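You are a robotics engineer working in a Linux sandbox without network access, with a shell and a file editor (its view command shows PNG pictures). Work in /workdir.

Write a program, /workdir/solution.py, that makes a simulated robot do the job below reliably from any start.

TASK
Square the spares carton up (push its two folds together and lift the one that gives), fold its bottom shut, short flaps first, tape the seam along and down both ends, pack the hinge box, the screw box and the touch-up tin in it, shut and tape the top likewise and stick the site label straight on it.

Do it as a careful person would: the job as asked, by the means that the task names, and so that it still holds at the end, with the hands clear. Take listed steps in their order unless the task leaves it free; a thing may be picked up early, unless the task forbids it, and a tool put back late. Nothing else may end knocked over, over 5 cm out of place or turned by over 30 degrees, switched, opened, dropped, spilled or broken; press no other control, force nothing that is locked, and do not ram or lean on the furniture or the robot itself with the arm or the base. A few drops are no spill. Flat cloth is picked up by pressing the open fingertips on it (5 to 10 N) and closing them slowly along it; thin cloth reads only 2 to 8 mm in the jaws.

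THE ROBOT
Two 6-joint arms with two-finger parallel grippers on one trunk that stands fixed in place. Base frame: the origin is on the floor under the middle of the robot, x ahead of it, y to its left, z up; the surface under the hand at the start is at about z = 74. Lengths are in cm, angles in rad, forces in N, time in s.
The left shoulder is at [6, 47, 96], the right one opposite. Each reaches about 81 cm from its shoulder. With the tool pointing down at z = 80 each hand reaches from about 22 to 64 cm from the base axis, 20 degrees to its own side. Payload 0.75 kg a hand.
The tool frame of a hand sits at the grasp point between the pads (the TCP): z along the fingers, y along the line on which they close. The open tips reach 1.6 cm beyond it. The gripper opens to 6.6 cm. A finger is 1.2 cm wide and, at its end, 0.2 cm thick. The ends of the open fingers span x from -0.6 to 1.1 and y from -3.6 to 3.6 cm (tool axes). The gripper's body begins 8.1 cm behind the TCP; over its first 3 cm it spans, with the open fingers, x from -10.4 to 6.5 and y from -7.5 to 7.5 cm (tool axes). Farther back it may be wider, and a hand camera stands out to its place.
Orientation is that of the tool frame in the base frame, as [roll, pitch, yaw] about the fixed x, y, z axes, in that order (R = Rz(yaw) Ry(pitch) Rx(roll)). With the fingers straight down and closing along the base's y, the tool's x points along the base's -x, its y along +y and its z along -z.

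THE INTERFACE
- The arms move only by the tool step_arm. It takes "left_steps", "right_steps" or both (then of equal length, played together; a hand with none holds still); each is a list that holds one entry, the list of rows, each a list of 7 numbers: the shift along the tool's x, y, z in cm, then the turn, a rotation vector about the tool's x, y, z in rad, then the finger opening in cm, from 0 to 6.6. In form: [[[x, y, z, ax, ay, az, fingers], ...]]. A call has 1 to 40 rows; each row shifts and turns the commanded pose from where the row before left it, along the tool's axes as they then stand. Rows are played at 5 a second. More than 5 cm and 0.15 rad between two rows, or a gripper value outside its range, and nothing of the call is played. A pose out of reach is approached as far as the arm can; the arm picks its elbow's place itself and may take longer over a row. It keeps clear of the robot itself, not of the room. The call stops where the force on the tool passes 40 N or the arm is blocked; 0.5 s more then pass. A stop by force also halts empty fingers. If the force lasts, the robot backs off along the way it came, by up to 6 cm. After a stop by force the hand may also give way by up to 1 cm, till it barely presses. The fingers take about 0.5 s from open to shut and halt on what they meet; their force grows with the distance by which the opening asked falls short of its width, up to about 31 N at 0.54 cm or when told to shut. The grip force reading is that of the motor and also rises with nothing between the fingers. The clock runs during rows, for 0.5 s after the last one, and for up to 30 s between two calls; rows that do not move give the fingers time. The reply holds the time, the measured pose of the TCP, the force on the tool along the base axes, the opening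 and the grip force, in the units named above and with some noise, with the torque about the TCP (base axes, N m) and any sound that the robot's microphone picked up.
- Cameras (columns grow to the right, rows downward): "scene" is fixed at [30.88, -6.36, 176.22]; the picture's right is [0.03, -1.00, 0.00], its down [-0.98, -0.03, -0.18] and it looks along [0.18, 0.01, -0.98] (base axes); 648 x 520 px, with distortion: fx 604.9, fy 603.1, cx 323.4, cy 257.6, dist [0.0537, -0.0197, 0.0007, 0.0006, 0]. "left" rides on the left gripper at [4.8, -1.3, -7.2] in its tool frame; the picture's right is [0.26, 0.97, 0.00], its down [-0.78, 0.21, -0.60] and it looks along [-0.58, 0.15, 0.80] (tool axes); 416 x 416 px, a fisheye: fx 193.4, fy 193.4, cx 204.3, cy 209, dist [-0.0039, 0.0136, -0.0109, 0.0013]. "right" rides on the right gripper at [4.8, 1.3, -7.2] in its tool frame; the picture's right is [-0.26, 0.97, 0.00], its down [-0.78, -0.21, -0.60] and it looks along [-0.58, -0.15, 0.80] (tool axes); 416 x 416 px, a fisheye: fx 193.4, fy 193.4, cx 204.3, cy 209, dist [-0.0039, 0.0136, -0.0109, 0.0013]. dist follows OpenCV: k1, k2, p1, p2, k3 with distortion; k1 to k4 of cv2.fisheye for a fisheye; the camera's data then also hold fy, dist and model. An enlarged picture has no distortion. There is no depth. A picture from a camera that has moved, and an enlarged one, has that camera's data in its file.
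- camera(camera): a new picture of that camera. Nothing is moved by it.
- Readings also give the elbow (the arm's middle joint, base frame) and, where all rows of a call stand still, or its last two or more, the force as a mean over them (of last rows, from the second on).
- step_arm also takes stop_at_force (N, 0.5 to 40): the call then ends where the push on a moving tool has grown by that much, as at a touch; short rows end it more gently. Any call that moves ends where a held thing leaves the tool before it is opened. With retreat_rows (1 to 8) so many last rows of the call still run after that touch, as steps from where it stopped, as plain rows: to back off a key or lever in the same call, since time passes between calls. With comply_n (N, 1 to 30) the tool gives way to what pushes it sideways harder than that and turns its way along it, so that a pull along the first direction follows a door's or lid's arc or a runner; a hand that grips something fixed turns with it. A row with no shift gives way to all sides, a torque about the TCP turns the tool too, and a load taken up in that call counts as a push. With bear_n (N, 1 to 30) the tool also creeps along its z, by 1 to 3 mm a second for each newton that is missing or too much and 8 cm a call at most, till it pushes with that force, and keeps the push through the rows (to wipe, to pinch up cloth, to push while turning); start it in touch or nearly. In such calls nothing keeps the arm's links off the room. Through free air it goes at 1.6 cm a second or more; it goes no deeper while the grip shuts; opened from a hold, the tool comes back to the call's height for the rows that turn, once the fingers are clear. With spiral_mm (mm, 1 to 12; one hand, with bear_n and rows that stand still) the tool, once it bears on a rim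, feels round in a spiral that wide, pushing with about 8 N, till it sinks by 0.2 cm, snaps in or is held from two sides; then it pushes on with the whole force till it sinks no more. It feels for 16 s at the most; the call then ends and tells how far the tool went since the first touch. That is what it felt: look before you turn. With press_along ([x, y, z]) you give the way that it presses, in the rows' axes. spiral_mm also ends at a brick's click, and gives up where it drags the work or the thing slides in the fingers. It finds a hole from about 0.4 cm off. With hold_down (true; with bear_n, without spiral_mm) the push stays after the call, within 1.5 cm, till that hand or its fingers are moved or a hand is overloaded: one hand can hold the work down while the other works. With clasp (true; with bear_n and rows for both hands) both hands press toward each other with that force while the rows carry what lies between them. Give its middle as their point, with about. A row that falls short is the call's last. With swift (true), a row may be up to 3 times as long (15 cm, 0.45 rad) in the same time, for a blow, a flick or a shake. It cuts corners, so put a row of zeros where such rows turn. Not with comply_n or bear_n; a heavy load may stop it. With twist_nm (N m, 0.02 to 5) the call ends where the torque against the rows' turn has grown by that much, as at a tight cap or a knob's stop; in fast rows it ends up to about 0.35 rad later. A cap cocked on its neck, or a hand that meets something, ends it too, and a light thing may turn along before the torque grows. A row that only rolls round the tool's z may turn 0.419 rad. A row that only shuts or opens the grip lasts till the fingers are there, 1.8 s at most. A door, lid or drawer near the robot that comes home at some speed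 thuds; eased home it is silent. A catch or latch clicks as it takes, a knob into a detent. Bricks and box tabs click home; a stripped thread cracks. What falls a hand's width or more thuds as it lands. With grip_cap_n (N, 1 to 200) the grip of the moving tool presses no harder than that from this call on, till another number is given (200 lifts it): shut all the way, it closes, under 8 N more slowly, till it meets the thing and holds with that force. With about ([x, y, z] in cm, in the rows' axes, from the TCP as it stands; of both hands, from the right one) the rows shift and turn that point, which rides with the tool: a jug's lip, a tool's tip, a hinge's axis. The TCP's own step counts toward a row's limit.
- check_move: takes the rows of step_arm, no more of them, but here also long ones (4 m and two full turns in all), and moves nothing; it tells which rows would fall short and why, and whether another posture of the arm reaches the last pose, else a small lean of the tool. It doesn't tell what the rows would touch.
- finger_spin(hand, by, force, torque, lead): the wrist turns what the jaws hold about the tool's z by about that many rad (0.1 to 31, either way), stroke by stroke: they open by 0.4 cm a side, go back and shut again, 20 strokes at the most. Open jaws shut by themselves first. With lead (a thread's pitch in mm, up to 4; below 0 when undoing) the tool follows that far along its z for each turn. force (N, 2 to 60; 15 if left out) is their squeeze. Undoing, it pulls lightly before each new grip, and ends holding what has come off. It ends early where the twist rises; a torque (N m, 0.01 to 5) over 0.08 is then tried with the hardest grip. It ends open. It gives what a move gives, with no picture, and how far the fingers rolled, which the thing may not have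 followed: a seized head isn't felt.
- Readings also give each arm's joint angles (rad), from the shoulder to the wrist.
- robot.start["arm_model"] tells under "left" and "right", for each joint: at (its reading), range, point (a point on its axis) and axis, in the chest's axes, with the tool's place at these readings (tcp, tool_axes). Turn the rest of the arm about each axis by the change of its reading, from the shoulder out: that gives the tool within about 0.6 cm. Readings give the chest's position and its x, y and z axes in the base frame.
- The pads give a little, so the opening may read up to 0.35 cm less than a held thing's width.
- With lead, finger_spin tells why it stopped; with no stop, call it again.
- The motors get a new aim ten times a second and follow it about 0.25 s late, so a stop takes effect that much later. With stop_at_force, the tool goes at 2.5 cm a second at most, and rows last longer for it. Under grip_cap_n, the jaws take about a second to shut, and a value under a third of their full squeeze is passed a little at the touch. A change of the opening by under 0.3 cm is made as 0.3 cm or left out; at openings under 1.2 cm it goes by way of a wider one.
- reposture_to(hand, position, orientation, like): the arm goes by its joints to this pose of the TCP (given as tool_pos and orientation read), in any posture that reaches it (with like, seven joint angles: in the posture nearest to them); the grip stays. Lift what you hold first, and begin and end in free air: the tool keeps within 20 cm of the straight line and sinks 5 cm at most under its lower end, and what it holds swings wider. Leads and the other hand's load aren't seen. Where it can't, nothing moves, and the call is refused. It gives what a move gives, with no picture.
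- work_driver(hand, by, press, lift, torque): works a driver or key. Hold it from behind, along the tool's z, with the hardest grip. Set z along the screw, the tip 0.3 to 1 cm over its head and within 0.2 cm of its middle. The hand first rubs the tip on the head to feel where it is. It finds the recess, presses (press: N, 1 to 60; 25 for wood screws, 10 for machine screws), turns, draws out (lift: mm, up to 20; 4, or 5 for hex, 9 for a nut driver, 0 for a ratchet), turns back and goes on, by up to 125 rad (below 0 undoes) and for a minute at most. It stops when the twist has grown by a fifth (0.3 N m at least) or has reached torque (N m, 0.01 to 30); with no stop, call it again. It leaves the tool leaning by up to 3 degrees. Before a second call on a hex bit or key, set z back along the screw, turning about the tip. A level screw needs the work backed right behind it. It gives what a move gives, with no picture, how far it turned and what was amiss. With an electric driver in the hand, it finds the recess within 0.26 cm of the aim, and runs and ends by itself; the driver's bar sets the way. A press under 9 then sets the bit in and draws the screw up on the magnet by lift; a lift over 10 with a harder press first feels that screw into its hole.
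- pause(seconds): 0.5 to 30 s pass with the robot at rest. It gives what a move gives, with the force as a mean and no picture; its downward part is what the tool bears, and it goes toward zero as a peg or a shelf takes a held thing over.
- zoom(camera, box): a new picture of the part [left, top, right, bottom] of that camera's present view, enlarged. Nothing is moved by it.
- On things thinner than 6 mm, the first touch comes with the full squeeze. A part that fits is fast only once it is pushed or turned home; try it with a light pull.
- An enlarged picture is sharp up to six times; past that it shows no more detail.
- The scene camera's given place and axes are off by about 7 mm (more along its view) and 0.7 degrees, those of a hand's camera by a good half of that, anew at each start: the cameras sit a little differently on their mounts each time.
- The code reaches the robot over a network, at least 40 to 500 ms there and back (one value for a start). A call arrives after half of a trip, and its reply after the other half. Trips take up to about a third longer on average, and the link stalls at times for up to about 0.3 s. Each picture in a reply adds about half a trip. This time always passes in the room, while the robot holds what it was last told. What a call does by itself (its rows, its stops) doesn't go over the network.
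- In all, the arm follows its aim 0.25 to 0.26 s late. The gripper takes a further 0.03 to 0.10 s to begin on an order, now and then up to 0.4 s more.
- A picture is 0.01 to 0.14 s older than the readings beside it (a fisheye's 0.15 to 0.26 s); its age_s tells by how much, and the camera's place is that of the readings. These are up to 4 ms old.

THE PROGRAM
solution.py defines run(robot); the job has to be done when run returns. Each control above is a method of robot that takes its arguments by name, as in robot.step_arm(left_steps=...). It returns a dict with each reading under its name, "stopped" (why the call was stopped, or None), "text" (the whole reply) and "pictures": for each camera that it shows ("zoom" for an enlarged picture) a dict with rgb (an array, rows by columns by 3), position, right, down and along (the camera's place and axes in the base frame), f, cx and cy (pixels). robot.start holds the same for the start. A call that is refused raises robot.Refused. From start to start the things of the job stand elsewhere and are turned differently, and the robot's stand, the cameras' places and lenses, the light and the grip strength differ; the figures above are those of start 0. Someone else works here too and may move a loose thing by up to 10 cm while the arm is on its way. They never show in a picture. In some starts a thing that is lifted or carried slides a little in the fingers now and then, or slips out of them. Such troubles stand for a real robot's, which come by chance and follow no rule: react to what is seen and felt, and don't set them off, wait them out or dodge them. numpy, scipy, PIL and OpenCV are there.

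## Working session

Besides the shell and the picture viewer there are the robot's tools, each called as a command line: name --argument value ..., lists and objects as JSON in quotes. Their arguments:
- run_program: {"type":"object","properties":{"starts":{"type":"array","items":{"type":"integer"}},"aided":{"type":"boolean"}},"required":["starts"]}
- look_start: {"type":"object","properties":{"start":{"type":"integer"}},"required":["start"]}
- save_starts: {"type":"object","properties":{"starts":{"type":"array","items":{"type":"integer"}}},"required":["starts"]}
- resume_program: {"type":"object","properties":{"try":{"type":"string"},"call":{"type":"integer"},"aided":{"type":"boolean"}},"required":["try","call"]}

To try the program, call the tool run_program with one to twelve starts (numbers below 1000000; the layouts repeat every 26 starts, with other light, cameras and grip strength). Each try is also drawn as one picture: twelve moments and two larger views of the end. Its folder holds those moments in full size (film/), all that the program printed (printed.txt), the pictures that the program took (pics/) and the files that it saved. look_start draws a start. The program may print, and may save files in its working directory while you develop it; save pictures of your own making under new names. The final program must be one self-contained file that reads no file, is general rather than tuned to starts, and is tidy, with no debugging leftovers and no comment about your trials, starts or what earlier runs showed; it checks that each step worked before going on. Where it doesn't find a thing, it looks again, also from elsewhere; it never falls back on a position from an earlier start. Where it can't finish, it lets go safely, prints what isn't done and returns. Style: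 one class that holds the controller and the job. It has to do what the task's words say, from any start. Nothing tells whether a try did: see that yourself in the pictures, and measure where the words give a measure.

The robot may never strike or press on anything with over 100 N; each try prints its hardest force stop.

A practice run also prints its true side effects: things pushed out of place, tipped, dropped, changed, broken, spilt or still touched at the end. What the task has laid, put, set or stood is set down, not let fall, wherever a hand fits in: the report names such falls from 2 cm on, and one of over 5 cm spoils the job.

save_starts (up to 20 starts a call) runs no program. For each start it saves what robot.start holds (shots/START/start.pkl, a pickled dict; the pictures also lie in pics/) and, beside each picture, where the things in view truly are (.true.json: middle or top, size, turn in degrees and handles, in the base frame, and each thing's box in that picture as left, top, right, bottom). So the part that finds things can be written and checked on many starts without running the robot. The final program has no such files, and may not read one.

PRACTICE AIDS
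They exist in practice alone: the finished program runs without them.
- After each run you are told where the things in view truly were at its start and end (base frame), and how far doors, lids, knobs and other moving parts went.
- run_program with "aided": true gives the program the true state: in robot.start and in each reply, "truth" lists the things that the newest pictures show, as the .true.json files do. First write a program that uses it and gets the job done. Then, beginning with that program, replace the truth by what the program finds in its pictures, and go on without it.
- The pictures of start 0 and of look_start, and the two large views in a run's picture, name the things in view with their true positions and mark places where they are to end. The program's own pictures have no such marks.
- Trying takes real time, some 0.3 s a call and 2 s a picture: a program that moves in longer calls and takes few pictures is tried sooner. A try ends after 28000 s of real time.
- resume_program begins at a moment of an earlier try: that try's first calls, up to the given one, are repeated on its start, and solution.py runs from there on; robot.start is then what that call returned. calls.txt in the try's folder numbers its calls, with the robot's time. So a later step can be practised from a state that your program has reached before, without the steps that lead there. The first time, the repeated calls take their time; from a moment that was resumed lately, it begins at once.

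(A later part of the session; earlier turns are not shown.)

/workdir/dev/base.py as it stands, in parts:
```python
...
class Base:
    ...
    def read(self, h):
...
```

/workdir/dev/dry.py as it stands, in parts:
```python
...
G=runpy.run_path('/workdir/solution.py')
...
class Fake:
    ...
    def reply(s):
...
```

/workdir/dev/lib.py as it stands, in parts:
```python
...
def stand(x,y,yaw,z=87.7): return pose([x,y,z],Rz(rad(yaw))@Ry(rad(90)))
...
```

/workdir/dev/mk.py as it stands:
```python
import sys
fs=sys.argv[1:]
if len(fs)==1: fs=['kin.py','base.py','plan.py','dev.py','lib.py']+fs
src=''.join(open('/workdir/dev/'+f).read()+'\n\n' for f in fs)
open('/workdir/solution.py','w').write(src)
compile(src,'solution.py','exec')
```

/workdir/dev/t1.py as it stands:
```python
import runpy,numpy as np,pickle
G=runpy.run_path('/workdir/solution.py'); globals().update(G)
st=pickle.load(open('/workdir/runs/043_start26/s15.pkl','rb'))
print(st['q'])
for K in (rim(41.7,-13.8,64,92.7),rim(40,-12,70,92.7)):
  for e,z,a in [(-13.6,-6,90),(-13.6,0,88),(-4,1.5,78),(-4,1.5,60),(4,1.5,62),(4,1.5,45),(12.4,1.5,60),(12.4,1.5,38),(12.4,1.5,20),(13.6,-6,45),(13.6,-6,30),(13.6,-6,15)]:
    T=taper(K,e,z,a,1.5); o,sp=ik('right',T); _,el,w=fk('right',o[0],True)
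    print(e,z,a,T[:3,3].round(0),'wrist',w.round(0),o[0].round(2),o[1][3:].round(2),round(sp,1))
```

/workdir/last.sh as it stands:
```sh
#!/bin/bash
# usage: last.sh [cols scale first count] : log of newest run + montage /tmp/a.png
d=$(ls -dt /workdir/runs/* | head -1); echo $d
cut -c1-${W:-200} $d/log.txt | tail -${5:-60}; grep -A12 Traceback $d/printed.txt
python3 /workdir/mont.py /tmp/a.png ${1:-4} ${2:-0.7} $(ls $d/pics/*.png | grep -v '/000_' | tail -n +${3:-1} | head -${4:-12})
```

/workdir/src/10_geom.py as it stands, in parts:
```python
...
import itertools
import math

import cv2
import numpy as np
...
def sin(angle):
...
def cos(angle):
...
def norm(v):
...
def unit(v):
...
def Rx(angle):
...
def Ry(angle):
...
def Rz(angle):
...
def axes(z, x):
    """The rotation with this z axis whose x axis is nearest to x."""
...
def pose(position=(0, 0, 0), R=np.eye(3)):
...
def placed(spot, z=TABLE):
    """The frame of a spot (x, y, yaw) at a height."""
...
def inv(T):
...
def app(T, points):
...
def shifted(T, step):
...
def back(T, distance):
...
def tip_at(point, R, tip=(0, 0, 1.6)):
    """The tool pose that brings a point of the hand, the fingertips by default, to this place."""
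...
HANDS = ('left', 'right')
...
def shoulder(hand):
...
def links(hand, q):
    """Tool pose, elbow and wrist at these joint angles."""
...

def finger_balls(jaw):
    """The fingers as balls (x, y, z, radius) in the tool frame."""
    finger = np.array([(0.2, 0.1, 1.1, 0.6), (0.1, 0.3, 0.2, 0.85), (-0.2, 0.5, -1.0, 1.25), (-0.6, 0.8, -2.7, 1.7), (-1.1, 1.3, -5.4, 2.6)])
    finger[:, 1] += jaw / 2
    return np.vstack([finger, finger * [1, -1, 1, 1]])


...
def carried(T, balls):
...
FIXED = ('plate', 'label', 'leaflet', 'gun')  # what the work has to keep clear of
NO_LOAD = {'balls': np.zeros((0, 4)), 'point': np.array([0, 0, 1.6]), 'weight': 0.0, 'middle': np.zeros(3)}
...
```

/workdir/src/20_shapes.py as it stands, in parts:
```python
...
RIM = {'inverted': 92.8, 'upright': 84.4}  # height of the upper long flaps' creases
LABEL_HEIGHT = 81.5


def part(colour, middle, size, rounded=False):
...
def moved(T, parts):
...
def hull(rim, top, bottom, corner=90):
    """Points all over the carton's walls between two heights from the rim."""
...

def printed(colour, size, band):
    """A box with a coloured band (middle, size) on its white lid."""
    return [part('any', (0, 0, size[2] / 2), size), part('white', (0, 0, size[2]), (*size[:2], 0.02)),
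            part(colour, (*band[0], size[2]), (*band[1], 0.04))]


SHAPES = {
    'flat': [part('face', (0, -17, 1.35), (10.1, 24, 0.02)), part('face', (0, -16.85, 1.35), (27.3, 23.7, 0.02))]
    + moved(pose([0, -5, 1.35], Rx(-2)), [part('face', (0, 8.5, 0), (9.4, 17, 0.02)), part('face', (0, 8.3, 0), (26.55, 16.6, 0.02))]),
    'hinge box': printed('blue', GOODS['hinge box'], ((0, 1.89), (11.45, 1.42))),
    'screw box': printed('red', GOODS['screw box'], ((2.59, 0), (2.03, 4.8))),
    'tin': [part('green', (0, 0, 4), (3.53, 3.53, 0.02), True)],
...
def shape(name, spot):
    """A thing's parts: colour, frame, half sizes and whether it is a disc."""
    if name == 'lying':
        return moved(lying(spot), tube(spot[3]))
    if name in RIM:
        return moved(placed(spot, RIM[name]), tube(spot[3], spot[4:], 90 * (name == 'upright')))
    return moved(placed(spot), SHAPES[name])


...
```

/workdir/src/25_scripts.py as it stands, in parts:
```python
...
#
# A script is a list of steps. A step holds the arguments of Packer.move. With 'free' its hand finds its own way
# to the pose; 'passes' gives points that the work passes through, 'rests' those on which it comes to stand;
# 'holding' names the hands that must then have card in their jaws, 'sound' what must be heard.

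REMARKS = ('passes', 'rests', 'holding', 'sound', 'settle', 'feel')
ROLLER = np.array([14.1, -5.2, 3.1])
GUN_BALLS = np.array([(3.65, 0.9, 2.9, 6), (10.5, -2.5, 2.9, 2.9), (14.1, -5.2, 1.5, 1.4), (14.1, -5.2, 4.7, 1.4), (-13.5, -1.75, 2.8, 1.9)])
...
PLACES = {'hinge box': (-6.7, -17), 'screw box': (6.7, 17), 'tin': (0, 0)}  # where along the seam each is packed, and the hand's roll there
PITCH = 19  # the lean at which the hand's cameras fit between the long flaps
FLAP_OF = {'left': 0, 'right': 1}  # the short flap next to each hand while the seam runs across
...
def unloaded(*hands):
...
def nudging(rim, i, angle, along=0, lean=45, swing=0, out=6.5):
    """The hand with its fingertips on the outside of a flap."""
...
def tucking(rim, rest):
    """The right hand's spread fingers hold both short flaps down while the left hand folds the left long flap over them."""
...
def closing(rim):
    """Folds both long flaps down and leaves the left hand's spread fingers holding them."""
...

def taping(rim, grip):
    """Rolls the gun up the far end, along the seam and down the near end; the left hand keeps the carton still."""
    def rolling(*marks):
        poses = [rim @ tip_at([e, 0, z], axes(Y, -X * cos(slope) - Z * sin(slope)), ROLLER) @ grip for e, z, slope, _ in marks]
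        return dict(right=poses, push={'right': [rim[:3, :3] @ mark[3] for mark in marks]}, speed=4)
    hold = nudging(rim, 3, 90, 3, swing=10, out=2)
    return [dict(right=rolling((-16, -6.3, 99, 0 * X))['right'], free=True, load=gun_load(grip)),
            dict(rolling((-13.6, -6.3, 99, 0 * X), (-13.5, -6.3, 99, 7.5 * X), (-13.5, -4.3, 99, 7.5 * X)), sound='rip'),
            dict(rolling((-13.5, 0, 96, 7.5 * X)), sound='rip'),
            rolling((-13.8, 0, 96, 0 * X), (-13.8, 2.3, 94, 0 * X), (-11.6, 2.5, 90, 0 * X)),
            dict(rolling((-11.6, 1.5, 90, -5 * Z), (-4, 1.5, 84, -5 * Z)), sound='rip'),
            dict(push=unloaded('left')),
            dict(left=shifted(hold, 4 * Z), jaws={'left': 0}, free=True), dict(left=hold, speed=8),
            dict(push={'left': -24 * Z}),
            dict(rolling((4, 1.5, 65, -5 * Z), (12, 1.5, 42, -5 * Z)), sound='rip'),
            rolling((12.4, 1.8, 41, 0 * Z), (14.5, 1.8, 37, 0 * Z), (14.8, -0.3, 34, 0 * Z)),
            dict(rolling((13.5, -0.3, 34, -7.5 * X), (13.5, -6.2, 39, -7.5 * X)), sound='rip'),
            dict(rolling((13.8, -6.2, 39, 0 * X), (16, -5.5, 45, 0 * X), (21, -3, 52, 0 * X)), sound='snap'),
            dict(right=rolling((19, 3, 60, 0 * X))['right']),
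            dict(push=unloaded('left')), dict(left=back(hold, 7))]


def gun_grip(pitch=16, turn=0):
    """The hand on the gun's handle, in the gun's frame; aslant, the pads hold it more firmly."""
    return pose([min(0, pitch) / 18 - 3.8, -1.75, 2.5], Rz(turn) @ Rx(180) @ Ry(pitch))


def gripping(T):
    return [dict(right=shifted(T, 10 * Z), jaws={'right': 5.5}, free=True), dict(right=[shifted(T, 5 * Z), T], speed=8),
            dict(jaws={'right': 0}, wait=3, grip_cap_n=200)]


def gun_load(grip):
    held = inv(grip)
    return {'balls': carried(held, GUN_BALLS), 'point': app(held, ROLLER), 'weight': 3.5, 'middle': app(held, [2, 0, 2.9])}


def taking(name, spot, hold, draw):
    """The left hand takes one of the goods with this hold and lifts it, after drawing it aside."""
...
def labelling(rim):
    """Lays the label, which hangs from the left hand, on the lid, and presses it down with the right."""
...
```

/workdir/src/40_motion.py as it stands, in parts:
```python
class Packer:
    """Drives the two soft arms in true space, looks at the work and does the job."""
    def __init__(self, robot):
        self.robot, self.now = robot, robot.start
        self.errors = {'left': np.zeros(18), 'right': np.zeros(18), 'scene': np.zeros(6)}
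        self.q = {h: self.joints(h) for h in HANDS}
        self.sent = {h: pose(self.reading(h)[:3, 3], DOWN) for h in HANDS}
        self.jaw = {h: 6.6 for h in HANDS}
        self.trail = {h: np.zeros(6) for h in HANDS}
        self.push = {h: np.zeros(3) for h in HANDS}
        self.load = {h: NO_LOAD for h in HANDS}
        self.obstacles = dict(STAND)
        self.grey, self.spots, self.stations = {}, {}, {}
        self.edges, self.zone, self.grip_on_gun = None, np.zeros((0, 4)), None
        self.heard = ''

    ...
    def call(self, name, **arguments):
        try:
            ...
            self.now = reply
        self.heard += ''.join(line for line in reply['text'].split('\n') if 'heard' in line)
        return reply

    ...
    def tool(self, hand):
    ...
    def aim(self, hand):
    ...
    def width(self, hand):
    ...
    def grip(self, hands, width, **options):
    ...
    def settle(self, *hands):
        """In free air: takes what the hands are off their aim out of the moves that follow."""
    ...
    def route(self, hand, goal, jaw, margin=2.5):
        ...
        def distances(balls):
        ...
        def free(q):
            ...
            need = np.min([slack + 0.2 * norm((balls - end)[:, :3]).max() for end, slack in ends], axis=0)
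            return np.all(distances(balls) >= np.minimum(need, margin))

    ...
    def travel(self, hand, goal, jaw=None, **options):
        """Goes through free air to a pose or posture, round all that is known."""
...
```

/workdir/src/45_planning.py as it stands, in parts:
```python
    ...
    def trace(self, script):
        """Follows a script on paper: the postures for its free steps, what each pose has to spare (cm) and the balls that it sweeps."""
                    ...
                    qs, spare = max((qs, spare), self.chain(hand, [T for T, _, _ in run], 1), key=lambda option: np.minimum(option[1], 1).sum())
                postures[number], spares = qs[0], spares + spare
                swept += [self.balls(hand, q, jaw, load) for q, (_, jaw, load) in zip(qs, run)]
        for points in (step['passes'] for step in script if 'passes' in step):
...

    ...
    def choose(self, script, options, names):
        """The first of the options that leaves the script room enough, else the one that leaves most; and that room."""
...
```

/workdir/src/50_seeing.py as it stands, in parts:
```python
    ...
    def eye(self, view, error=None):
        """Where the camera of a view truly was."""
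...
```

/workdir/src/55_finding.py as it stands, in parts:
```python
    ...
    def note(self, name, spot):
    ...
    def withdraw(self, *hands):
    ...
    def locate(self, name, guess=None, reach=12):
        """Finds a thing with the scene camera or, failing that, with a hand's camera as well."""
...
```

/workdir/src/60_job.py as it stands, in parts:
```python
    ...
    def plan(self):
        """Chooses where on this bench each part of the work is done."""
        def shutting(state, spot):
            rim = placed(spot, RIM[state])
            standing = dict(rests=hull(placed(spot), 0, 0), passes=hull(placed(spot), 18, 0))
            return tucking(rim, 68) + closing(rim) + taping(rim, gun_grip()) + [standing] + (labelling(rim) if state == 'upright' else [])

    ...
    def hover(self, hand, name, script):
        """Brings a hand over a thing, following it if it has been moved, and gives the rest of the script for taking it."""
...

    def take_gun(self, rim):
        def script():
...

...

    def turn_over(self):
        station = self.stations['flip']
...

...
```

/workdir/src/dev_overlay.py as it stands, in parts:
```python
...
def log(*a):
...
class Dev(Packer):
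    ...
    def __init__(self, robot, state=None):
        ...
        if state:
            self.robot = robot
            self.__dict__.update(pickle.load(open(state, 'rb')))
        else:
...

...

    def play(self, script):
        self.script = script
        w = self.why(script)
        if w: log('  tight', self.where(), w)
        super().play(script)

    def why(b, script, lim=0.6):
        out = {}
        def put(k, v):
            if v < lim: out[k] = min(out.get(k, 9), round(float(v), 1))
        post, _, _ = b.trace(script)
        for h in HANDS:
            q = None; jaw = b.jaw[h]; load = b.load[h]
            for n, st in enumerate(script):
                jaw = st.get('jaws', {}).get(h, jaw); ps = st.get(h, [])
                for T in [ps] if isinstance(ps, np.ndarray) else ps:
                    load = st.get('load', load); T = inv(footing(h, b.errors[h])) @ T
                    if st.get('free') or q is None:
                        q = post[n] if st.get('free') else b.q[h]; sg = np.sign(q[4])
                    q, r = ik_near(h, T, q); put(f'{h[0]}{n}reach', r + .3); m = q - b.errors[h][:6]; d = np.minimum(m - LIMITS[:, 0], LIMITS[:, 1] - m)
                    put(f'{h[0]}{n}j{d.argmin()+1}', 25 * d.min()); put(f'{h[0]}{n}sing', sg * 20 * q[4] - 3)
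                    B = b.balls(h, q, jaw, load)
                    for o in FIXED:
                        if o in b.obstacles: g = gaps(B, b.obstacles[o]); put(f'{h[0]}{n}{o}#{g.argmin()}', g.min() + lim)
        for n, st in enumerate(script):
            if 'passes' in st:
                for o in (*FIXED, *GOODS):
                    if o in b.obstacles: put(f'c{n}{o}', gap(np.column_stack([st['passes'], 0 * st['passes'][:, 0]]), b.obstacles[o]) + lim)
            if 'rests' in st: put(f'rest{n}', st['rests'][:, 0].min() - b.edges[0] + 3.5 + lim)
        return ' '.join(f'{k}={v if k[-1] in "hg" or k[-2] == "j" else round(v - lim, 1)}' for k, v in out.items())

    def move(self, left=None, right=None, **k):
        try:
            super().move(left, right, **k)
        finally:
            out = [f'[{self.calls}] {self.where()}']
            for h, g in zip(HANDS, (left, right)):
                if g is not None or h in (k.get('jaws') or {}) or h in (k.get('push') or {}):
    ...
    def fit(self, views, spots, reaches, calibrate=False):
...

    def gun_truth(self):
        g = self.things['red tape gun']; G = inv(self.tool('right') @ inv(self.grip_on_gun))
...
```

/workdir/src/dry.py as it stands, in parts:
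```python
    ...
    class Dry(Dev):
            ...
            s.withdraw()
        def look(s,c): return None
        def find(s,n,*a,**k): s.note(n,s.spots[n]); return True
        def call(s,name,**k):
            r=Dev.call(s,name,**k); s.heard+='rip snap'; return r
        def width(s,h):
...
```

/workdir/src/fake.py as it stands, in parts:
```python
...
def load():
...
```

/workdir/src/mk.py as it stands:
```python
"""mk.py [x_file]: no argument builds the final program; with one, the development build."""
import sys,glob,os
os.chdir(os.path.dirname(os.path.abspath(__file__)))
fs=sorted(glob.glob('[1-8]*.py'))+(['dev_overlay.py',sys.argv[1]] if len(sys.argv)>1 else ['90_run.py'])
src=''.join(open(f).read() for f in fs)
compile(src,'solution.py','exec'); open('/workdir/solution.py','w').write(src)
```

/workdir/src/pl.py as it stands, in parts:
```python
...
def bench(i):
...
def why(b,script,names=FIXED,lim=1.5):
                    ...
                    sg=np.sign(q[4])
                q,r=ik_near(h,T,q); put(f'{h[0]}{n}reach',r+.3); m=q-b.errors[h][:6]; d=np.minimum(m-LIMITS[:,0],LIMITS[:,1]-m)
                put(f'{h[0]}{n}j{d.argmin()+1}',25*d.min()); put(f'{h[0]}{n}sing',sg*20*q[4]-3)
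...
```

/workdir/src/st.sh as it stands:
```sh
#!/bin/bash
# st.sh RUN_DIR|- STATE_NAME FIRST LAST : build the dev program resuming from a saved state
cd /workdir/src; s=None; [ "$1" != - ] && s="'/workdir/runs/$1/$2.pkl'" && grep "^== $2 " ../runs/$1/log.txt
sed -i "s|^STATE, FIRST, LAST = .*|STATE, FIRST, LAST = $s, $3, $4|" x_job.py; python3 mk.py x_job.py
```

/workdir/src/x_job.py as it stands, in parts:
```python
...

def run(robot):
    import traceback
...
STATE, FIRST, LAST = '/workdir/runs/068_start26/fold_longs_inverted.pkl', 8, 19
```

View /tmp/a.png

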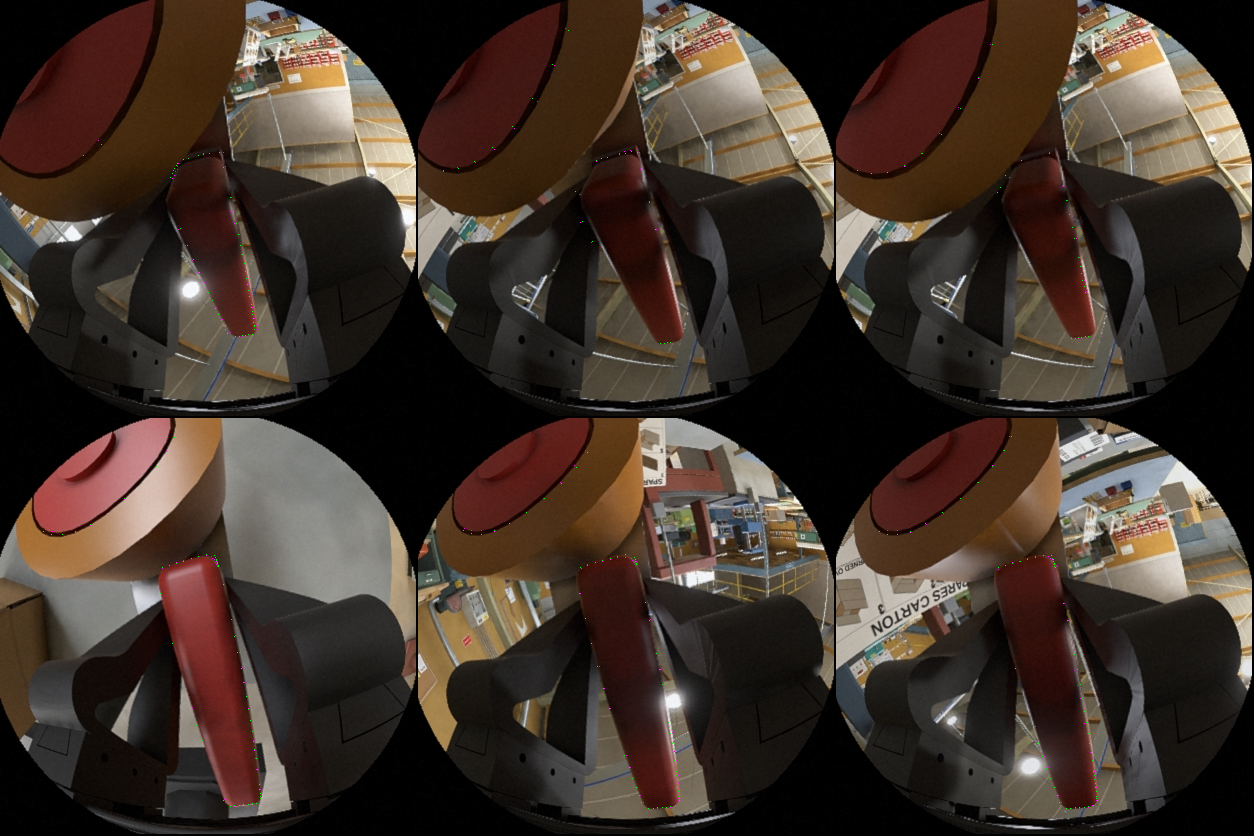

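```bash
cd /workdir/src; python3 - <<'EOF'
import re
s=open('25_scripts.py').read()
i=s.index('def taping'); j=s.index('def gripping')
s=s[:i]+'''def taping(rim, grip):
    """Rolls the gun up the far end, along the seam and down the near end; the left hand keeps the carton still.

    At the ends the gun lies well back, or the push would prise the jaws open.
    """
    def roller(along, up, slope):
        return rim @ tip_at([along, 0, up], axes(Y, -X * cos(slope) - Z * sin(slope)), ROLLER) @ grip

    def lifted(*marks):
        return dict(right=[roller(*mark) for mark in marks], push=unloaded('right'), speed=6)

    def pressed(way, marks, sound='rip'):
        return [dict(right=roller(*mark), push={'right': 7 * rim[:3, :3] @ way}, speed=5, sound=sound) for mark in marks]

    def seam(first, last):
        return pressed(-Z, [(along, 1.4, np.interp(along, (-11, -3, 11), (98, 84, 48))) for along in range(first, last + 1, 2)])
    hold = nudging(rim, 3, 90, 3, swing=10, out=2.5)
    return [dict(right=roller(-16, -7, 124), free=True, load=gun_load(grip)),
            dict(lifted((-14.6, -6.6, 125)), settle=['right']),
            *pressed(X, [(-13.6, -6.3, 126)], ''), *pressed(X, [(-13.6, up, 126) for up in (-5, -3, -1)]),
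            lifted((-13.9, -1, 126), (-14, 2.2, 115), (-11.2, 2.4, 98)),
            *seam(-11, -3),
            dict(push=unloaded('left')),
            dict(left=shifted(hold, 4 * Z), jaws={'left': 0}, free=True), dict(left=hold, speed=8),
            dict(push={'left': -26 * Z}),
            *seam(-1, 11),
            lifted((11.2, 1.8, 48), (14.4, 2, 36), (14.6, -0.8, 29)),
            *pressed(-X, [(13.6, up, 29) for up in (-1, -3, -5)]), *pressed(-X, [(13.6, -6.3, 29)], ''),
            dict(lifted((13.9, -6.3, 29), (17, -4.5, 40), (21, -1, 55), (19, 4, 62)), sound='snap'),
            dict(push=unloaded('left')), dict(left=back(hold, 7))]


def gun_grip(turn=0):
    """The hand on the gun's handle, close to the roll, in the gun's frame."""
    return pose(HANDLE, Rz(turn) @ Rx(180))


'''+s[j:]
s=s.replace("""# A script is a list of steps. A step holds the arguments of Packer.move. With 'free' its hand finds its own way
# to the pose; 'passes' gives points that the work passes through, 'rests' those on which it comes to stand;
# 'holding' names the hands that must then have card in their jaws, 'sound' what must be heard.
""","""# A script is a list of steps. A step holds the arguments of Packer.move. With 'free' its hand finds its own way
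# to the pose; 'passes' gives points that the work passes through, 'rests' those on which it comes to stand.
# 'settle' names hands that are then in free air, 'feel' those on the table, 'holding' those with card in their jaws;
# 'sound' is what must be heard.
""")
open('25_scripts.py','w').write(s)

s=open('20_shapes.py').read()
s=s.replace("LABEL_HEIGHT = 81.5\n","LABEL_HEIGHT = 81.5\nHANDLE = np.array([-3.45, -1.75, 2.3])  # where the gun is held\n")
s=s.replace('''def printed(colour''','''def slipped(slip):
    """The gun's frame after it has slid along and across its handle and swung between the pads."""
    return pose(HANDLE + [slip[0], 0, slip[1]], Ry(slip[2])) @ pose(-HANDLE)


def printed(colour''')
s=s.replace('''    if name in RIM:
        return moved''','''    if name == 'slip':
        return moved(slipped(spot), SHAPES['gun'])
    if name in RIM:
        return moved''')
open('20_shapes.py','w').write(s)

s=open('10_geom.py').read()
s=s.replace('''def finger_balls''','''def strength(hand, q, weight):
    """How much farther out the shoulder could still lift the arm with this weight."""
    T, _, wrist = links(hand, q)
    return 67.5 - 2.7 * weight - (0.63, 0.37) @ norm((np.array([wrist, T[:3, 3]]) - shoulder(hand))[:, :2])


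def finger_balls''')
open('10_geom.py','w').write(s)

s=open('40_motion.py').read()
s=s.replace("return np.all(distances(balls) >= np.minimum(need, margin))","return np.all(distances(balls) >= np.minimum(need, margin)) and strength(hand, q, self.load[hand]['weight']) > 0")
s=s.replace("'scene': np.zeros(6)}","'scene': np.zeros(6), 'known': np.zeros(6)}")
open('40_motion.py','w').write(s)

s=open('45_planning.py').read()
s=s.replace("""                postures[number], spares = qs[0], spares + spare
""","""                postures[number] = qs[0]
                spares += [min(room, strength(hand, q, load['weight'])) for room, q, (_, _, load) in zip(spare, qs, run)]
""")
s=s[:s.index('    def play')]+'''    def play(self, script):
        postures, spares, _ = self.trace(script)
        if min(spares, default=1) < 0.6:
            raise RuntimeError('the work is out of reach')
        shifts, self.heard = dict.fromkeys(HANDS, 0 * Z), []
        for number, step in enumerate(script):
            if step.get('free'):
                hand = 'left' if 'left' in step else 'right'
                self.travel(hand, postures[number], step.get('jaws', {}).get(hand))
            else:
                self.move(**{key: [shifted(T, shifts[key]) for T in np.reshape(value, (-1, 4, 4))] if key in HANDS else value
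                             for key, value in step.items() if key not in REMARKS})
            self.settle(*step.get('settle', ()))
            for hand in step.get('feel', ()):
                shifts[hand] = (self.tool(hand) - self.aim(hand))[2, 3] * Z
                if shifts[hand][2] > 0.4:
                    raise RuntimeError(f'the {hand} hand did not come down to the table')
            if any(not 0.05 < self.width(hand) < 0.9 for hand in step.get('holding', ())):
                raise RuntimeError('a flap is not in the jaws')
            if step.get('sound') == 'rip':
                shifts['right'] = self.coax(step['right'], step['push']['right'], shifts['right'])
            elif step.get('sound') and step['sound'] not in self.heard:
                raise RuntimeError('the tape did not ' + step['sound'])

    def coax(self, T, force, shift):
        """Till the tape is heard to take, presses the roller harder, then farther to each side; gives the shift that it took."""
        across, first = (T @ inv(self.grip_on_gun))[:3, 2], shift
        for gain, aside in ((1.25, 0), (1.25, 1.1), (1.25, -1.1), (1.5, 0), (1.4, 2.2), (1.4, -2.2)):
            if 'rip' in self.heard:
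                break
            old, shift = shift, first + aside * across
            self.move(right=[shifted(T, step) for step in (old, shift - 0.5 * unit(force), shift)], push={'right': np.outer((0, 0, gain), force)}, speed=5)
        if 'rip' not in self.heard:
            raise RuntimeError('the tape does not take')
        self.heard = ['rip'] * min(1, self.heard.count('rip') - 1)
        return shift
'''
open('45_planning.py','w').write(s)

s=open('40_motion.py').read()
s=s.replace("self.heard = ''","self.heard = []")
s=s.replace("""self.heard += ''.join(line for line in reply['text'].split('\\n') if 'heard' in line)""","""self.heard += re.findall(r'\\w+', ' '.join(re.findall('heard: (.*)', reply['text'])))""")
open('40_motion.py','w').write(s)
s=open('10_geom.py').read()
s=s.replace("import math\n","import math\nimport re\n")
open('10_geom.py','w').write(s)

s=open('60_job.py').read()
i=s.index('    def take_gun'); j=s.index('    def turn_over')
s=s[:i]+'''    def take_gun(self):
        def script():
            def reaching(turn):
                return gripping(placed(self.spots['gun']) @ gun_grip(turn))
            return reaching(*self.choose(reaching, [(turn,) for turn in sorted(range(-15, 16, 3), key=abs)], ['plate'])[0])
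        self.play(self.hover('right', 'gun', script))
        if not 1.6 < self.width('right') < 2.6:
            raise RuntimeError('the gun is not in the jaws')
        del self.obstacles['gun']
        self.grip_on_gun = gun_grip()
        self.load['right'] = gun_load(self.grip_on_gun)
        self.move(right=shifted(self.aim('right'), 14 * Z), speed=8)

    def check_grip(self):
        """Sees how the gun now sits in the right hand."""
        views = [self.look('right'), self.look('scene')]
        T = gun_grip() @ inv(self.tool('right'))
        views[0]['arms'], views[1]['arms'] = np.zeros((0, 4)), carried(T, views[1]['arms'][:-len(GUN_BALLS) - 8])
        for view in views:
            view.update(mount=T @ self.eye(view), camera='known')
        spots, shares = max((self.fit(views, {'slip': (0, 0, swing)}, (1.2, 0.7, 0.4, 0.2, 0.15)) for swing in (0, 4, 9, 16, 25, 36)),
                            key=lambda result: result[1]['slip'])
        if shares['slip'] < 0.3 or not 1.6 < self.width('right') < 2.6:
            raise RuntimeError('the gun has slipped')
        self.grip_on_gun = inv(slipped(spots['slip'])) @ gun_grip()
        self.load['right'] = gun_load(self.grip_on_gun)

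    def lay_gun_down(self):
        T = placed(self.spots['gun']) @ self.grip_on_gun
        self.travel('right', shifted(T, 10 * Z))
        self.move(right=shifted(T, 0.3 * Z), speed=6)
        self.load['right'] = NO_LOAD
        self.move(right=T)
        self.grip(['right'], 5.5)
        self.move(right=shifted(T, 10 * Z))
        self.note('gun', self.spots['gun'])

    def tape(self, state):
        rim = placed(self.spots[state], RIM[state])
        self.take_gun()
        self.travel('right', self.trace(taping(rim, self.grip_on_gun))[0][0])
        self.check_grip()
        self.play(taping(rim, self.grip_on_gun))
        self.lay_gun_down()
        self.withdraw()
        self.locate(state)

'''+s[j:]
open('60_job.py','w').write(s)
s=open('dev_overlay.py').read()
s=s.replace("put(f'{h[0]}{n}reach', r + .3);","put(f'{h[0]}{n}reach', r + .3); put(f'{h[0]}{n}strength', strength(h, q, load['weight']));")
s=s.replace("self.__dict__.update(pickle.load(open(state, 'rb')))","self.__dict__.update(pickle.load(open(state, 'rb'))); self.errors['known'] = np.zeros(6); self.heard = []")
s=s.replace("    def gun_truth(self):","""    def check_grip(self):
        self.share = []
        super().check_grip(); G = inv(self.grip_on_gun @ inv(gun_grip()))
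        log('  slip', np.round([s['slip'] for s in self.share], 2), 'roller', app(G, ROLLER) - ROLLER, 'swing', round(math.degrees(math.atan2(G[0, 2], G[0, 0])), 1))
        if 'red tape gun' in self.things: self.gun_truth()

    def gun_truth(self):""")
open('dev_overlay.py','w').write(s)
s=open('pl.py').read()
s=s.replace("put(f'{h[0]}{n}reach',r+.3);","put(f'{h[0]}{n}reach',r+.3); put(f'{h[0]}{n}strength',strength(h,q,load['weight']));")
open('pl.py','w').write(s)
s=open('dry.py').read()
s=s.replace("s.heard+='rip snap'","s.heard+=['rip','snap']").replace("        def look(s,c)","        def check_grip(s): pass\n        def look(s,c)")
open('dry.py','w').write(s)
EOF
cat > /tmp/t2.py <<'EOF'
exec(open('/workdir/src/pl.py').read())
b=bench(0); b.plan(); print(b.stations)
for st in RIM:
    sp=b.stations['shut',st]; rim=placed(sp,RIM[st])
    print(st,why(b,tucking(rim,68)+closing(rim)+taping(rim,gun_grip()),FIXED[:3],2))
rim=placed((43.1,-12.9,156.5),RIM['inverted']); print(why(b,taping(rim,gun_grip()),FIXED[:3],2))
EOF
time python3 /tmp/t2.py
```

```text
{('shut', 'inverted'): array([ 43.21,  -9.48, 146.69]), ('shut', 'upright'): array([ 43.96, -10.75, 146.09]), 'square': array([ 45.44, -12.36,  -6.65]), ('crease', 'inverted'): array([39., -2., 90., 38., -2.,  1.]), 'flip': array([ 40.69, -10.  , 180.43]), ('crease', 'upright'): array([39.11, -0.76, 89.48])}
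inverted l37reach=1.6 r9reach=1.7 r24strength=1.7
upright l11plate#20=1.3 l37reach=1.9 r19sing=1.8 r24strength=1.5 r50plate#14=0.2 r51plate#14=-1.1 r52plate#14=-1.1
r0strength=-2.3 r1strength=-1.4 r2strength=-0.7 r3strength=-0.7 r4strength=-0.7 r5strength=-0.7 r6strength=-1.0
real	0m5.106s
user	0m5.218s
sys	0m0.040s
```

```bash
cd /workdir/src; python3 - <<'EOF'
s=open('25_scripts.py').read()
s=s.replace("""            lifted((11.2, 1.8, 48), (14.4, 2, 36), (14.6, -0.8, 29)),
            *pressed(-X, [(13.6, up, 29) for up in (-1, -3, -5)]), *pressed(-X, [(13.6, -6.3, 29)], ''),
            dict(lifted((13.9, -6.3, 29), (17, -4.5, 40),""","""            lifted((11.2, 1.8, 48), (14.4, 2, 36), (14.6, -0.8, 27)),
            *pressed(-X, [(13.6, -1, 27), (13.6, -3, 30), (13.6, -5, 35)]), *pressed(-X, [(13.6, -6.3, 40)], ''),
            dict(lifted((13.9, -6.3, 40), (17, -4.5, 45),""")
open('25_scripts.py','w').write(s)
s=open('x_job.py').read()
s=s.replace("    try:\n","    if STATE and FIRST > 1 and REPLAN: b.plan(); log(b.stations)\n    try:\n",1).replace("def run(robot):","REPLAN = True\n\n\ndef run(robot):")
open('x_job.py','w').write(s)
EOF
python3 /tmp/t2.py; ./st.sh 068_start26 fold_shorts_inverted 6 10
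```

```text
{('shut', 'inverted'): array([ 43.21,  -9.48, 146.69]), ('shut', 'upright'): array([ 43.95, -10.81, 145.78]), 'square': array([ 45.44, -12.36,  -6.65]), ('crease', 'inverted'): array([39., -2., 90., 38., -2.,  1.]), 'flip': array([ 40.69, -10.  , 180.43]), ('crease', 'upright'): array([39.11, -0.76, 89.48])}
inverted l37reach=1.6 r9reach=1.7 r24strength=1.7
upright l11plate#20=1.3 l37reach=1.7 r19sing=1.7 r24strength=1.7 r50plate#14=1.8 r51plate#14=1.9 r52plate#14=1.9
r0strength=-2.3 r1strength=-1.4 r2strength=-0.7 r3strength=-0.7 r4strength=-0.7 r5strength=-0.7 r6strength=-1.0
== fold_shorts_inverted call 152 t 334
```

resume_program --try "068_start26" --call 152 --aided true

```text
start 26: the program ran to its end; ended at 459 s after 49 calls; force stops 0; side effects: site carton back bottom is still touched; site carton front bottom is still touched; site tape gun is still touched; picture: runs/082_start26/film.png
truly, at the start (base frame, cm): spares carton middle [50.0, -11.5, 74.2], turned -90.0 degrees; hinge box middle [45.9, 22.0, 75.8], turned -91.0 degrees; spares carton inside top [45.5, -11.5, 82.8], turned -90.0 degrees; screw box middle [46.3, 9.3, 75.9], turned -115.0 degrees; touch-up tin middle [33.6, 8.6, 76.0], turned -113.0 degrees; site label middle [60.5, 13.0, 81.5], turned -90.0 degrees; spares carton back bottom flap middle [40.6, -28.5, 75.2], turned to 0.0 degrees (shut 90.0, open 0.0); spares carton back wall middle [50.0, -28.5, 75.2], turned to 178.0 degrees (shut 90.0, open 0.0); spares carton front bottom flap middle [40.6, -11.5, 74.2], turned to 0.0 degrees (shut 90.0, open 0.0); spares carton left bottom flap middle [41.0, -8.0, 74.9], turned to 0.0 degrees (shut 90.0, open 0.0); spares carton left wall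 middle [50.0, -8.0, 74.9], turned to 2.0 degrees (shut 90.0, open 0.0); spares carton back top flap middle [59.4, -28.5, 75.2], turned to 0.0 degrees (shut 90.0, open 0.0); spares carton front top flap middle [59.4, -11.5, 74.2], turned to 0.0 degrees (shut 90.0, open 0.0); spares carton left top flap middle [59.0, -8.0, 74.9], turned to 0.0 degrees (shut 90.0, open 0.0); label feeder middle [63.1, 13.0, 77.7], turned -90.0 degrees; red tape gun middle [50.9, -53.3, 76.9], turned 5.0 degrees
truly, at the end (base frame, cm): hinge box middle [46.6, 26.4, 75.8], turned 0.0 degrees; spares carton inside top [43.6, -10.8, 92.1], turned -31.0 degrees; screw box middle [60.2, 26.4, 75.9], turned -90.0 degrees; touch-up tin middle [36.7, 36.4, 76.0], turned -113.0 degrees; site label middle [60.5, 13.0, 81.5], turned -90.0 degrees; spares carton left bottom flap middle [36.7, -6.6, 92.3], turned to 90.0 degrees (shut 90.0, open 0.0); red tape gun middle [67.1, -24.8, 93.1], turned 150.0 degrees; spares carton back bottom flap middle [45.5, -6.9, 92.7], turned to 90.3 degrees (shut 90.0, open 0.0); spares carton front bottom flap middle [41.4, -14.6, 92.7], turned to 90.3 degrees (shut 90.0, open 0.0); spares carton left wall middle [33.0, -4.5, 87.6], turned to 91.3 degrees (shut 90.0, open 0.0); spares carton back wall middle [47.7, -3.2, 87.6], turned to 88.7 degrees (shut 90.0, open 0.0); spares carton right bottom flap middle [50.1, -14.9, 92.3], turned to 90.0 degrees (shut 90.0, open 0.0); spares carton left top flap middle [33.0, -4.5, 78.6], turned to 0.1 degrees (shut 90.0, open 0.0); spares carton right wall middle [53.9, -17.0, 87.6], turned to 91.3 degrees (shut 90.0, open 0.0); spares carton back top flap middle [47.6, -3.3, 78.3], turned to 2.6 degrees (shut 90.0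, open 0.0); carton leaflet middle [84.9, -20.0, 87.3], turned -90.0 degrees
truly, parts that move: spares carton back bottom flap turns from 90 (shut) to 0 (open) degrees: 0 at the start, -1.4 to 90.3 on the way, 90.3 at the end; spares carton back wall turns from 90 (shut) to 0 (open) degrees: 178 at the start, 87.8 to 178 on the way, 88.7 at the end; spares carton front bottom flap turns from 90 (shut) to 0 (open) degrees: 0 at the start, -10.7 to 90.3 on the way, 90.3 at the end; spares carton left bottom flap turns from 90 (shut) to 0 (open) degrees: 0 at the start, -17.5 to 136.1 on the way, 90 at the end; spares carton left wall turns from 90 (shut) to 0 (open) degrees: 2 at the start, 2 to 92.2 on the way, 91.3 at the end; spares carton back top flap turns from 90 (shut) to 0 (open) degrees: 0 at the start, -3.5 to 6.2 on the way, 2.6 at the end; spares carton front top flap turns from 90 (shut) to 0 (open) degrees: 0 at the start, -3.9 to 0.6 on the way, -0.4 at the end; spares carton left top flap turns from 90 (shut) to 0 (open) degrees: 0 at the start, 0 to 0.3 on the way, 0.1 at the end
```

```bash
cd /workdir; W=230 ./last.sh 3 0.65 1 12 24
```

```text
/workdir/runs/082_start26
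[181] fold_longs:1627 R p[ 37.7 -21.4  99.2] e[-0.2  0.1 -0.1] F[-4. -1. -1.] w0.0
[182] fold_longs:1627 L p[45.3 -6.4 95.5] e[0.9 0.5 0.9] F[2. 3. 8.] w0.0 R p[ 39.6 -19.   99.9] e[ 0.1 -0.4 -0.1] F[-6. -6. -2.] w0.0
[183] fold_longs:1627 L p[44.2 -6.9 94.6] e[-0.2  0.   0. ] F[-2.  3. 24.] w0.0
[184] fold_longs:1627 L p[44.5 -6.5 94.5] e[ 0.   0.3 -0. ] F[-1.  5. 28.] w0.0 R p[ 42.9 -13.   94.6] e[ 0.  -0.5  0. ] F[-3. -6. 22.] w0.0
[185] fold_longs:1627 L p[46.9 -1.3 99.9] e[0.2 0.4 0.1] F[ 9. -7.  1.] w0.0
[186] fold_longs:1627 L p[40.  -3.7 99.9] e[-0.1  0.1 -0. ] F[ 1. -1.  2.] w4.55
[187] fold_longs:1627 L p[38.4 -6.3 94.6] e[-0.1  0.4 -0.1] F[-3.  4. 17.] w4.54
[188] fold_longs:1627 L p[37.9 -6.8 94.6] e[-0.5 -0.  -0. ] F[-1.  2. 25.] w4.55 R p[ 40.  -17.6 100.2] e[-0.1 -0.1 -0.1] F[ 5.  3. -0.] w0.0
  find inverted  share [0.6  0.61] [ 43.4 -10.5 150.3  90.2  90.   90.   90.   90. ] true [ 43.6 -10.9 149.   91.2  90.   90.   90.3  90.3]
       T bbf=90 fbf=90 lbf=90 rbf=90 btf=2 ltf=0 bw=89 lw=91 rw=91 | spares [39.1, -18.3, 87.6] y-31.0 t90 | inside [43.6, -10.9, 92.1] y-31.0 tNone
== fold_longs_inverted call 189 t 430
#### tape ('inverted',) t=430 cpu=5
[191] hover:1527 R p[ 47.8 -55.   86.3] e[-0.3 -0.2 -0. ] F[-6.  1.  1.] w5.48
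  find gun  share [0.74 0.74] [ 51.5 -52.8   5.6] true [ 50.9 -53.3   5. ]
[193] take_gun:1635 R p[ 48.2 -54.7  76.1] e[ 0.   0.1 -0.2] F[1. 0. 2.] w5.48
[194] take_gun:1635 R p[ 48.2 -54.6  76. ] e[ 0.   0.2 -0.3] F[ 4. -1.  3.] w2.18
[195] take_gun:1641 R p[ 48.3 -54.6  90.1] e[ 0.1  0.3 -0.2] F[ 1.  0. -8.] w2.18
[196] tape:1670 R p[ 42.  -37.9 123.3] e[-0.   0.1 -0.2] F[ 5.  1. -0.] w2.18
[198] tape:1670 R p[ 68.3 -23.7  97. ] e[-0.3  0.3 -1.4] F[-9. -0. -2.] w2.18
  slip [0.56 0.54 0.54 0.54 0.55 0.15] roller [ 0.32  0.   -0.22] swing 1.9
  gun in hand (age 0): centre [-0.3  0.2 -0. ] handle [-0.4  0.1 -0.1] pivot -0.6
  tight tape:1672 r0strength=-0.7 r1strength=0.2 r6strength=0.5
FAILED RuntimeError('the work is out of reach') [('stage_', 1825), ('tape', 1672), ('play', 1760), ('play', 1205)]
       T bbf=90 fbf=90 lbf=90 rbf=90 btf=3 ltf=0 bw=89 lw=91 rw=91 | inside [43.6, -10.8, 92.1] y-31.0 tNone
```

```bash
cd /workdir/src; python3 - <<'EOF'
s=open('25_scripts.py').read()
s=s.replace("def taping(rim, grip):","def taping(rim, grip, far=126, near=27):")
s=s.replace("At the ends the gun lies well back, or the push would prise the jaws open.","Far and near are its slopes at the two ends. It has to lie well back there, or the push would prise the jaws open.")
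s=s.replace("""    return [dict(right=roller(-16, -7, 124), free=True, load=gun_load(grip)),
            dict(lifted((-14.6, -6.6, 125)), settle=['right']),
            *pressed(X, [(-13.6, -6.3, 126)], ''), *pressed(X, [(-13.6, up, 126) for up in (-5, -3, -1)]),
            lifted((-13.9, -1, 126), (-14, 2.2, 115), (-11.2, 2.4, 98)),""","""    return [dict(right=roller(-16, -7, far - 12), free=True, load=gun_load(grip)),
            dict(lifted((-14.4, -6.6, far - 3)), settle=['right']),
            *pressed(X, [(-13.6, -6.3, far)], ''), *pressed(X, [(-13.6, up, far) for up in (-5, -3, -1)]),
            lifted((-13.9, -1, far - 2), (-14, 2.2, 110), (-11.2, 2.4, 98)),""")
s=s.replace("""(14.4, 2, 36), (14.6, -0.8, 27)),
            *pressed(-X, [(13.6, -1, 27), (13.6, -3, 30), (13.6, -5, 35)]), *pressed(-X, [(13.6, -6.3, 40)], ''),
            dict(lifted((13.9, -6.3, 40), (17, -4.5, 45),""","""(14.4, 2, 38), (14.6, -0.8, near)),
            *pressed(-X, [(13.6, -1, near), (13.6, -3, near + 3), (13.6, -5, near + 8)]), *pressed(-X, [(13.6, -6.3, near + 13)], ''),
            dict(lifted((13.9, -6.3, near + 13), (17, -4.5, 48),""")
open('25_scripts.py','w').write(s)
s=open('60_job.py').read()
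s=s.replace("""            rim = placed(spot, RIM[state])
            standing = dict(rests=hull(placed(spot), 0, 0), passes=hull(placed(spot), 18, 0))
            return tucking(rim, 68) + closing(rim) + taping(rim, gun_grip()) + [standing] + (labelling(rim) if state == 'upright' else [])""",
"""            rim, later = placed(spot, RIM[state]), placed(spot + DRIFT, RIM[state])
            standing = dict(rests=hull(placed(spot), 0, 0), passes=hull(placed(spot), 18, 0))
            return tucking(rim, 68) + closing(later) + taping(later, gun_grip(), 123) + [standing] + (labelling(later) if state == 'upright' else [])""")
s=s.replace("""        rim = placed(self.spots[state], RIM[state])
        self.take_gun()
        self.travel('right', self.trace(taping(rim, self.grip_on_gun))[0][0])
        self.check_grip()
        self.play(taping(rim, self.grip_on_gun))
""","""        def script():
            def rolling(*slopes):
                return taping(placed(self.spots[state], RIM[state]), self.grip_on_gun, *slopes)
            slopes = sorted(itertools.product(range(126, 109, -4), range(27, 40, 4)), key=lambda pair: pair[1] - pair[0])
            return rolling(*self.choose(rolling, slopes, FIXED[:3])[0])
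        self.take_gun()
        self.travel('right', self.trace(script())[0][0])
        self.check_grip()
        self.play(script())
""")
open('60_job.py','w').write(s)
s=open('25_scripts.py').read()
s=s.replace("PITCH = 19 ","DRIFT = np.array([0.3, -1, 3.5])  # how the carton gives way while its long flaps are folded\nPITCH = 19 ")
open('25_scripts.py','w').write(s)
s=open('x_job.py').read()
s=s.replace("REPLAN = True","REPLAN = False")
open('x_job.py','w').write(s)
EOF
./st.sh 082_start26 fold_longs_inverted 8 11
```

```text
== fold_longs_inverted call 189 t 430
```

resume_program --try "082_start26" --call 189 --aided true

```text
start 26: the program ran to its end; ended at 458 s after 12 calls; force stops 0; side effects: site carton back bottom is still touched; site carton front bottom is still touched; site tape gun is still touched; picture: runs/083_start26/film.png
truly, at the start (base frame, cm): spares carton middle [50.0, -11.5, 74.2], turned -90.0 degrees; hinge box middle [45.9, 22.0, 75.8], turned -91.0 degrees; spares carton inside top [45.5, -11.5, 82.8], turned -90.0 degrees; screw box middle [46.3, 9.3, 75.9], turned -115.0 degrees; touch-up tin middle [33.6, 8.6, 76.0], turned -113.0 degrees; site label middle [60.5, 13.0, 81.5], turned -90.0 degrees; spares carton back bottom flap middle [40.6, -28.5, 75.2], turned to 0.0 degrees (shut 90.0, open 0.0); spares carton back wall middle [50.0, -28.5, 75.2], turned to 178.0 degrees (shut 90.0, open 0.0); spares carton front bottom flap middle [40.6, -11.5, 74.2], turned to 0.0 degrees (shut 90.0, open 0.0); spares carton left bottom flap middle [41.0, -8.0, 74.9], turned to 0.0 degrees (shut 90.0, open 0.0); spares carton left wall middle [50.0, -8.0, 74.9], turned to 2.0 degrees (shut 90.0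, open 0.0); spares carton back top flap middle [59.4, -28.5, 75.2], turned to 0.0 degrees (shut 90.0, open 0.0); spares carton front top flap middle [59.4, -11.5, 74.2], turned to 0.0 degrees (shut 90.0, open 0.0); spares carton left top flap middle [59.0, -8.0, 74.9], turned to 0.0 degrees (shut 90.0, open 0.0); label feeder middle [63.1, 13.0, 77.7], turned -90.0 degrees; red tape gun middle [50.9, -53.3, 76.9], turned 5.0 degrees
truly, at the end (base frame, cm): spares carton middle [39.2, -18.3, 87.6], turned -31.0 degrees; hinge box middle [46.6, 26.4, 75.8], turned 0.0 degrees; spares carton inside top [43.6, -10.8, 92.1], turned -31.0 degrees; screw box middle [60.2, 26.4, 75.9], turned -90.0 degrees; touch-up tin middle [36.7, 36.4, 76.0], turned -113.0 degrees; site label middle [60.5, 13.0, 81.5], turned -90.0 degrees; spares carton left bottom flap middle [36.7, -6.6, 92.3], turned to 90.0 degrees (shut 90.0, open 0.0); red tape gun middle [66.0, -23.2, 94.8], turned 119.0 degrees; spares carton back bottom flap middle [45.5, -6.9, 92.7], turned to 90.3 degrees (shut 90.0, open 0.0); spares carton front bottom flap middle [41.4, -14.6, 92.7], turned to 90.3 degrees (shut 90.0, open 0.0); spares carton left wall middle [33.0, -4.5, 87.6], turned to 91.3 degrees (shut 90.0, open 0.0); spares carton back wall middle [47.7, -3.2, 87.6], turned to 88.7 degrees (shut 90.0, open 0.0); spares carton right bottom flap middle [50.1, -14.9, 92.3], turned to 90.0 degrees (shut 90.0, open 0.0); spares carton left top flap middle [33.0, -4.5, 78.6], turned to 0.1 degrees (shut 90.0, open 0.0); spares carton right wall middle [53.9, -17.0, 87.6], turned to 91.3 degrees (shut 90.0, open 0.0); spares carton front top flap middle [39.1, -18.3, 78.3], turned to -0.4 degrees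 (shut 90.0, open 0.0)
truly, parts that move: spares carton back bottom flap turns from 90 (shut) to 0 (open) degrees: 0 at the start, -1.4 to 90.3 on the way, 90.3 at the end; spares carton back wall turns from 90 (shut) to 0 (open) degrees: 178 at the start, 87.8 to 178 on the way, 88.7 at the end; spares carton front bottom flap turns from 90 (shut) to 0 (open) degrees: 0 at the start, -10.7 to 90.3 on the way, 90.3 at the end; spares carton left bottom flap turns from 90 (shut) to 0 (open) degrees: 0 at the start, 0 to 104.6 on the way, 90 at the end; spares carton left wall turns from 90 (shut) to 0 (open) degrees: 2 at the start, 2 to 92.2 on the way, 91.3 at the end; spares carton back top flap turns from 90 (shut) to 0 (open) degrees: 0 at the start, -3.5 to 6.2 on the way, 2.5 at the end; spares carton front top flap turns from 90 (shut) to 0 (open) degrees: 0 at the start, -3.9 to 0.6 on the way, -0.4 at the end; spares carton left top flap turns from 90 (shut) to 0 (open) degrees: 0 at the start, 0 to 0.1 on the way, 0.1 at the end
```

```bash
cd /workdir; W=170 ./last.sh 3 0.65 1 12 100
```

```text
/workdir/runs/083_start26
#### tape ('inverted',) t=430 cpu=0
[191] hover:1528 R p[ 47.9 -55.   86.2] e[-0.3 -0.2 -0.1] F[-6.  1.  1.] w5.48
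  find gun  share [0.73 0.73] [ 51.5 -52.8   5.7] true [ 50.9 -53.3   5. ]
[193] take_gun:1636 R p[ 48.2 -54.7  76.2] e[-0.   0.2 -0.1] F[ 2. -0.  2.] w5.48
[194] take_gun:1636 R p[ 48.2 -54.6  76.1] e[-0.   0.3 -0.2] F[ 2. -1.  5.] w2.18
[195] take_gun:1642 R p[ 48.3 -54.6  90.1] e[ 0.1  0.3 -0.2] F[ 1. -0. -9.] w2.18
[196] tape:1675 R p[ 42.1 -37.7 123.3] e[ 0.1  0.2 -0.2] F[ 4.  2. -1.] w2.18
[198] tape:1675 R p[ 66.3 -22.6  98.9] e[-0.3  0.2 -1.5] F[-10.  -2.  -2.] w2.18
  slip [0.62 0.59 0.61 0.61 0.61 0.62] roller [ 0.04  0.   -3.7 ] swing 13.7
  gun in hand (age 0): centre [-0.   0.2 -0.3] handle [-0.   0.1 -0.1] pivot 1.1
  tight tape:1677 r18sing=0.1 r19sing=0.0
FAILED RuntimeError('the work is out of reach') [('stage_', 1830), ('tape', 1677), ('play', 1765), ('play', 1206)]
       T bbf=90 fbf=90 lbf=90 rbf=90 ftf=-0 ltf=0 bw=89 lw=91 rw=91 | spares [39.2, -18.3, 87.6] y-31.0 t90 | inside [43.6, -10.8, 92.1] y-31.0 tNone
```

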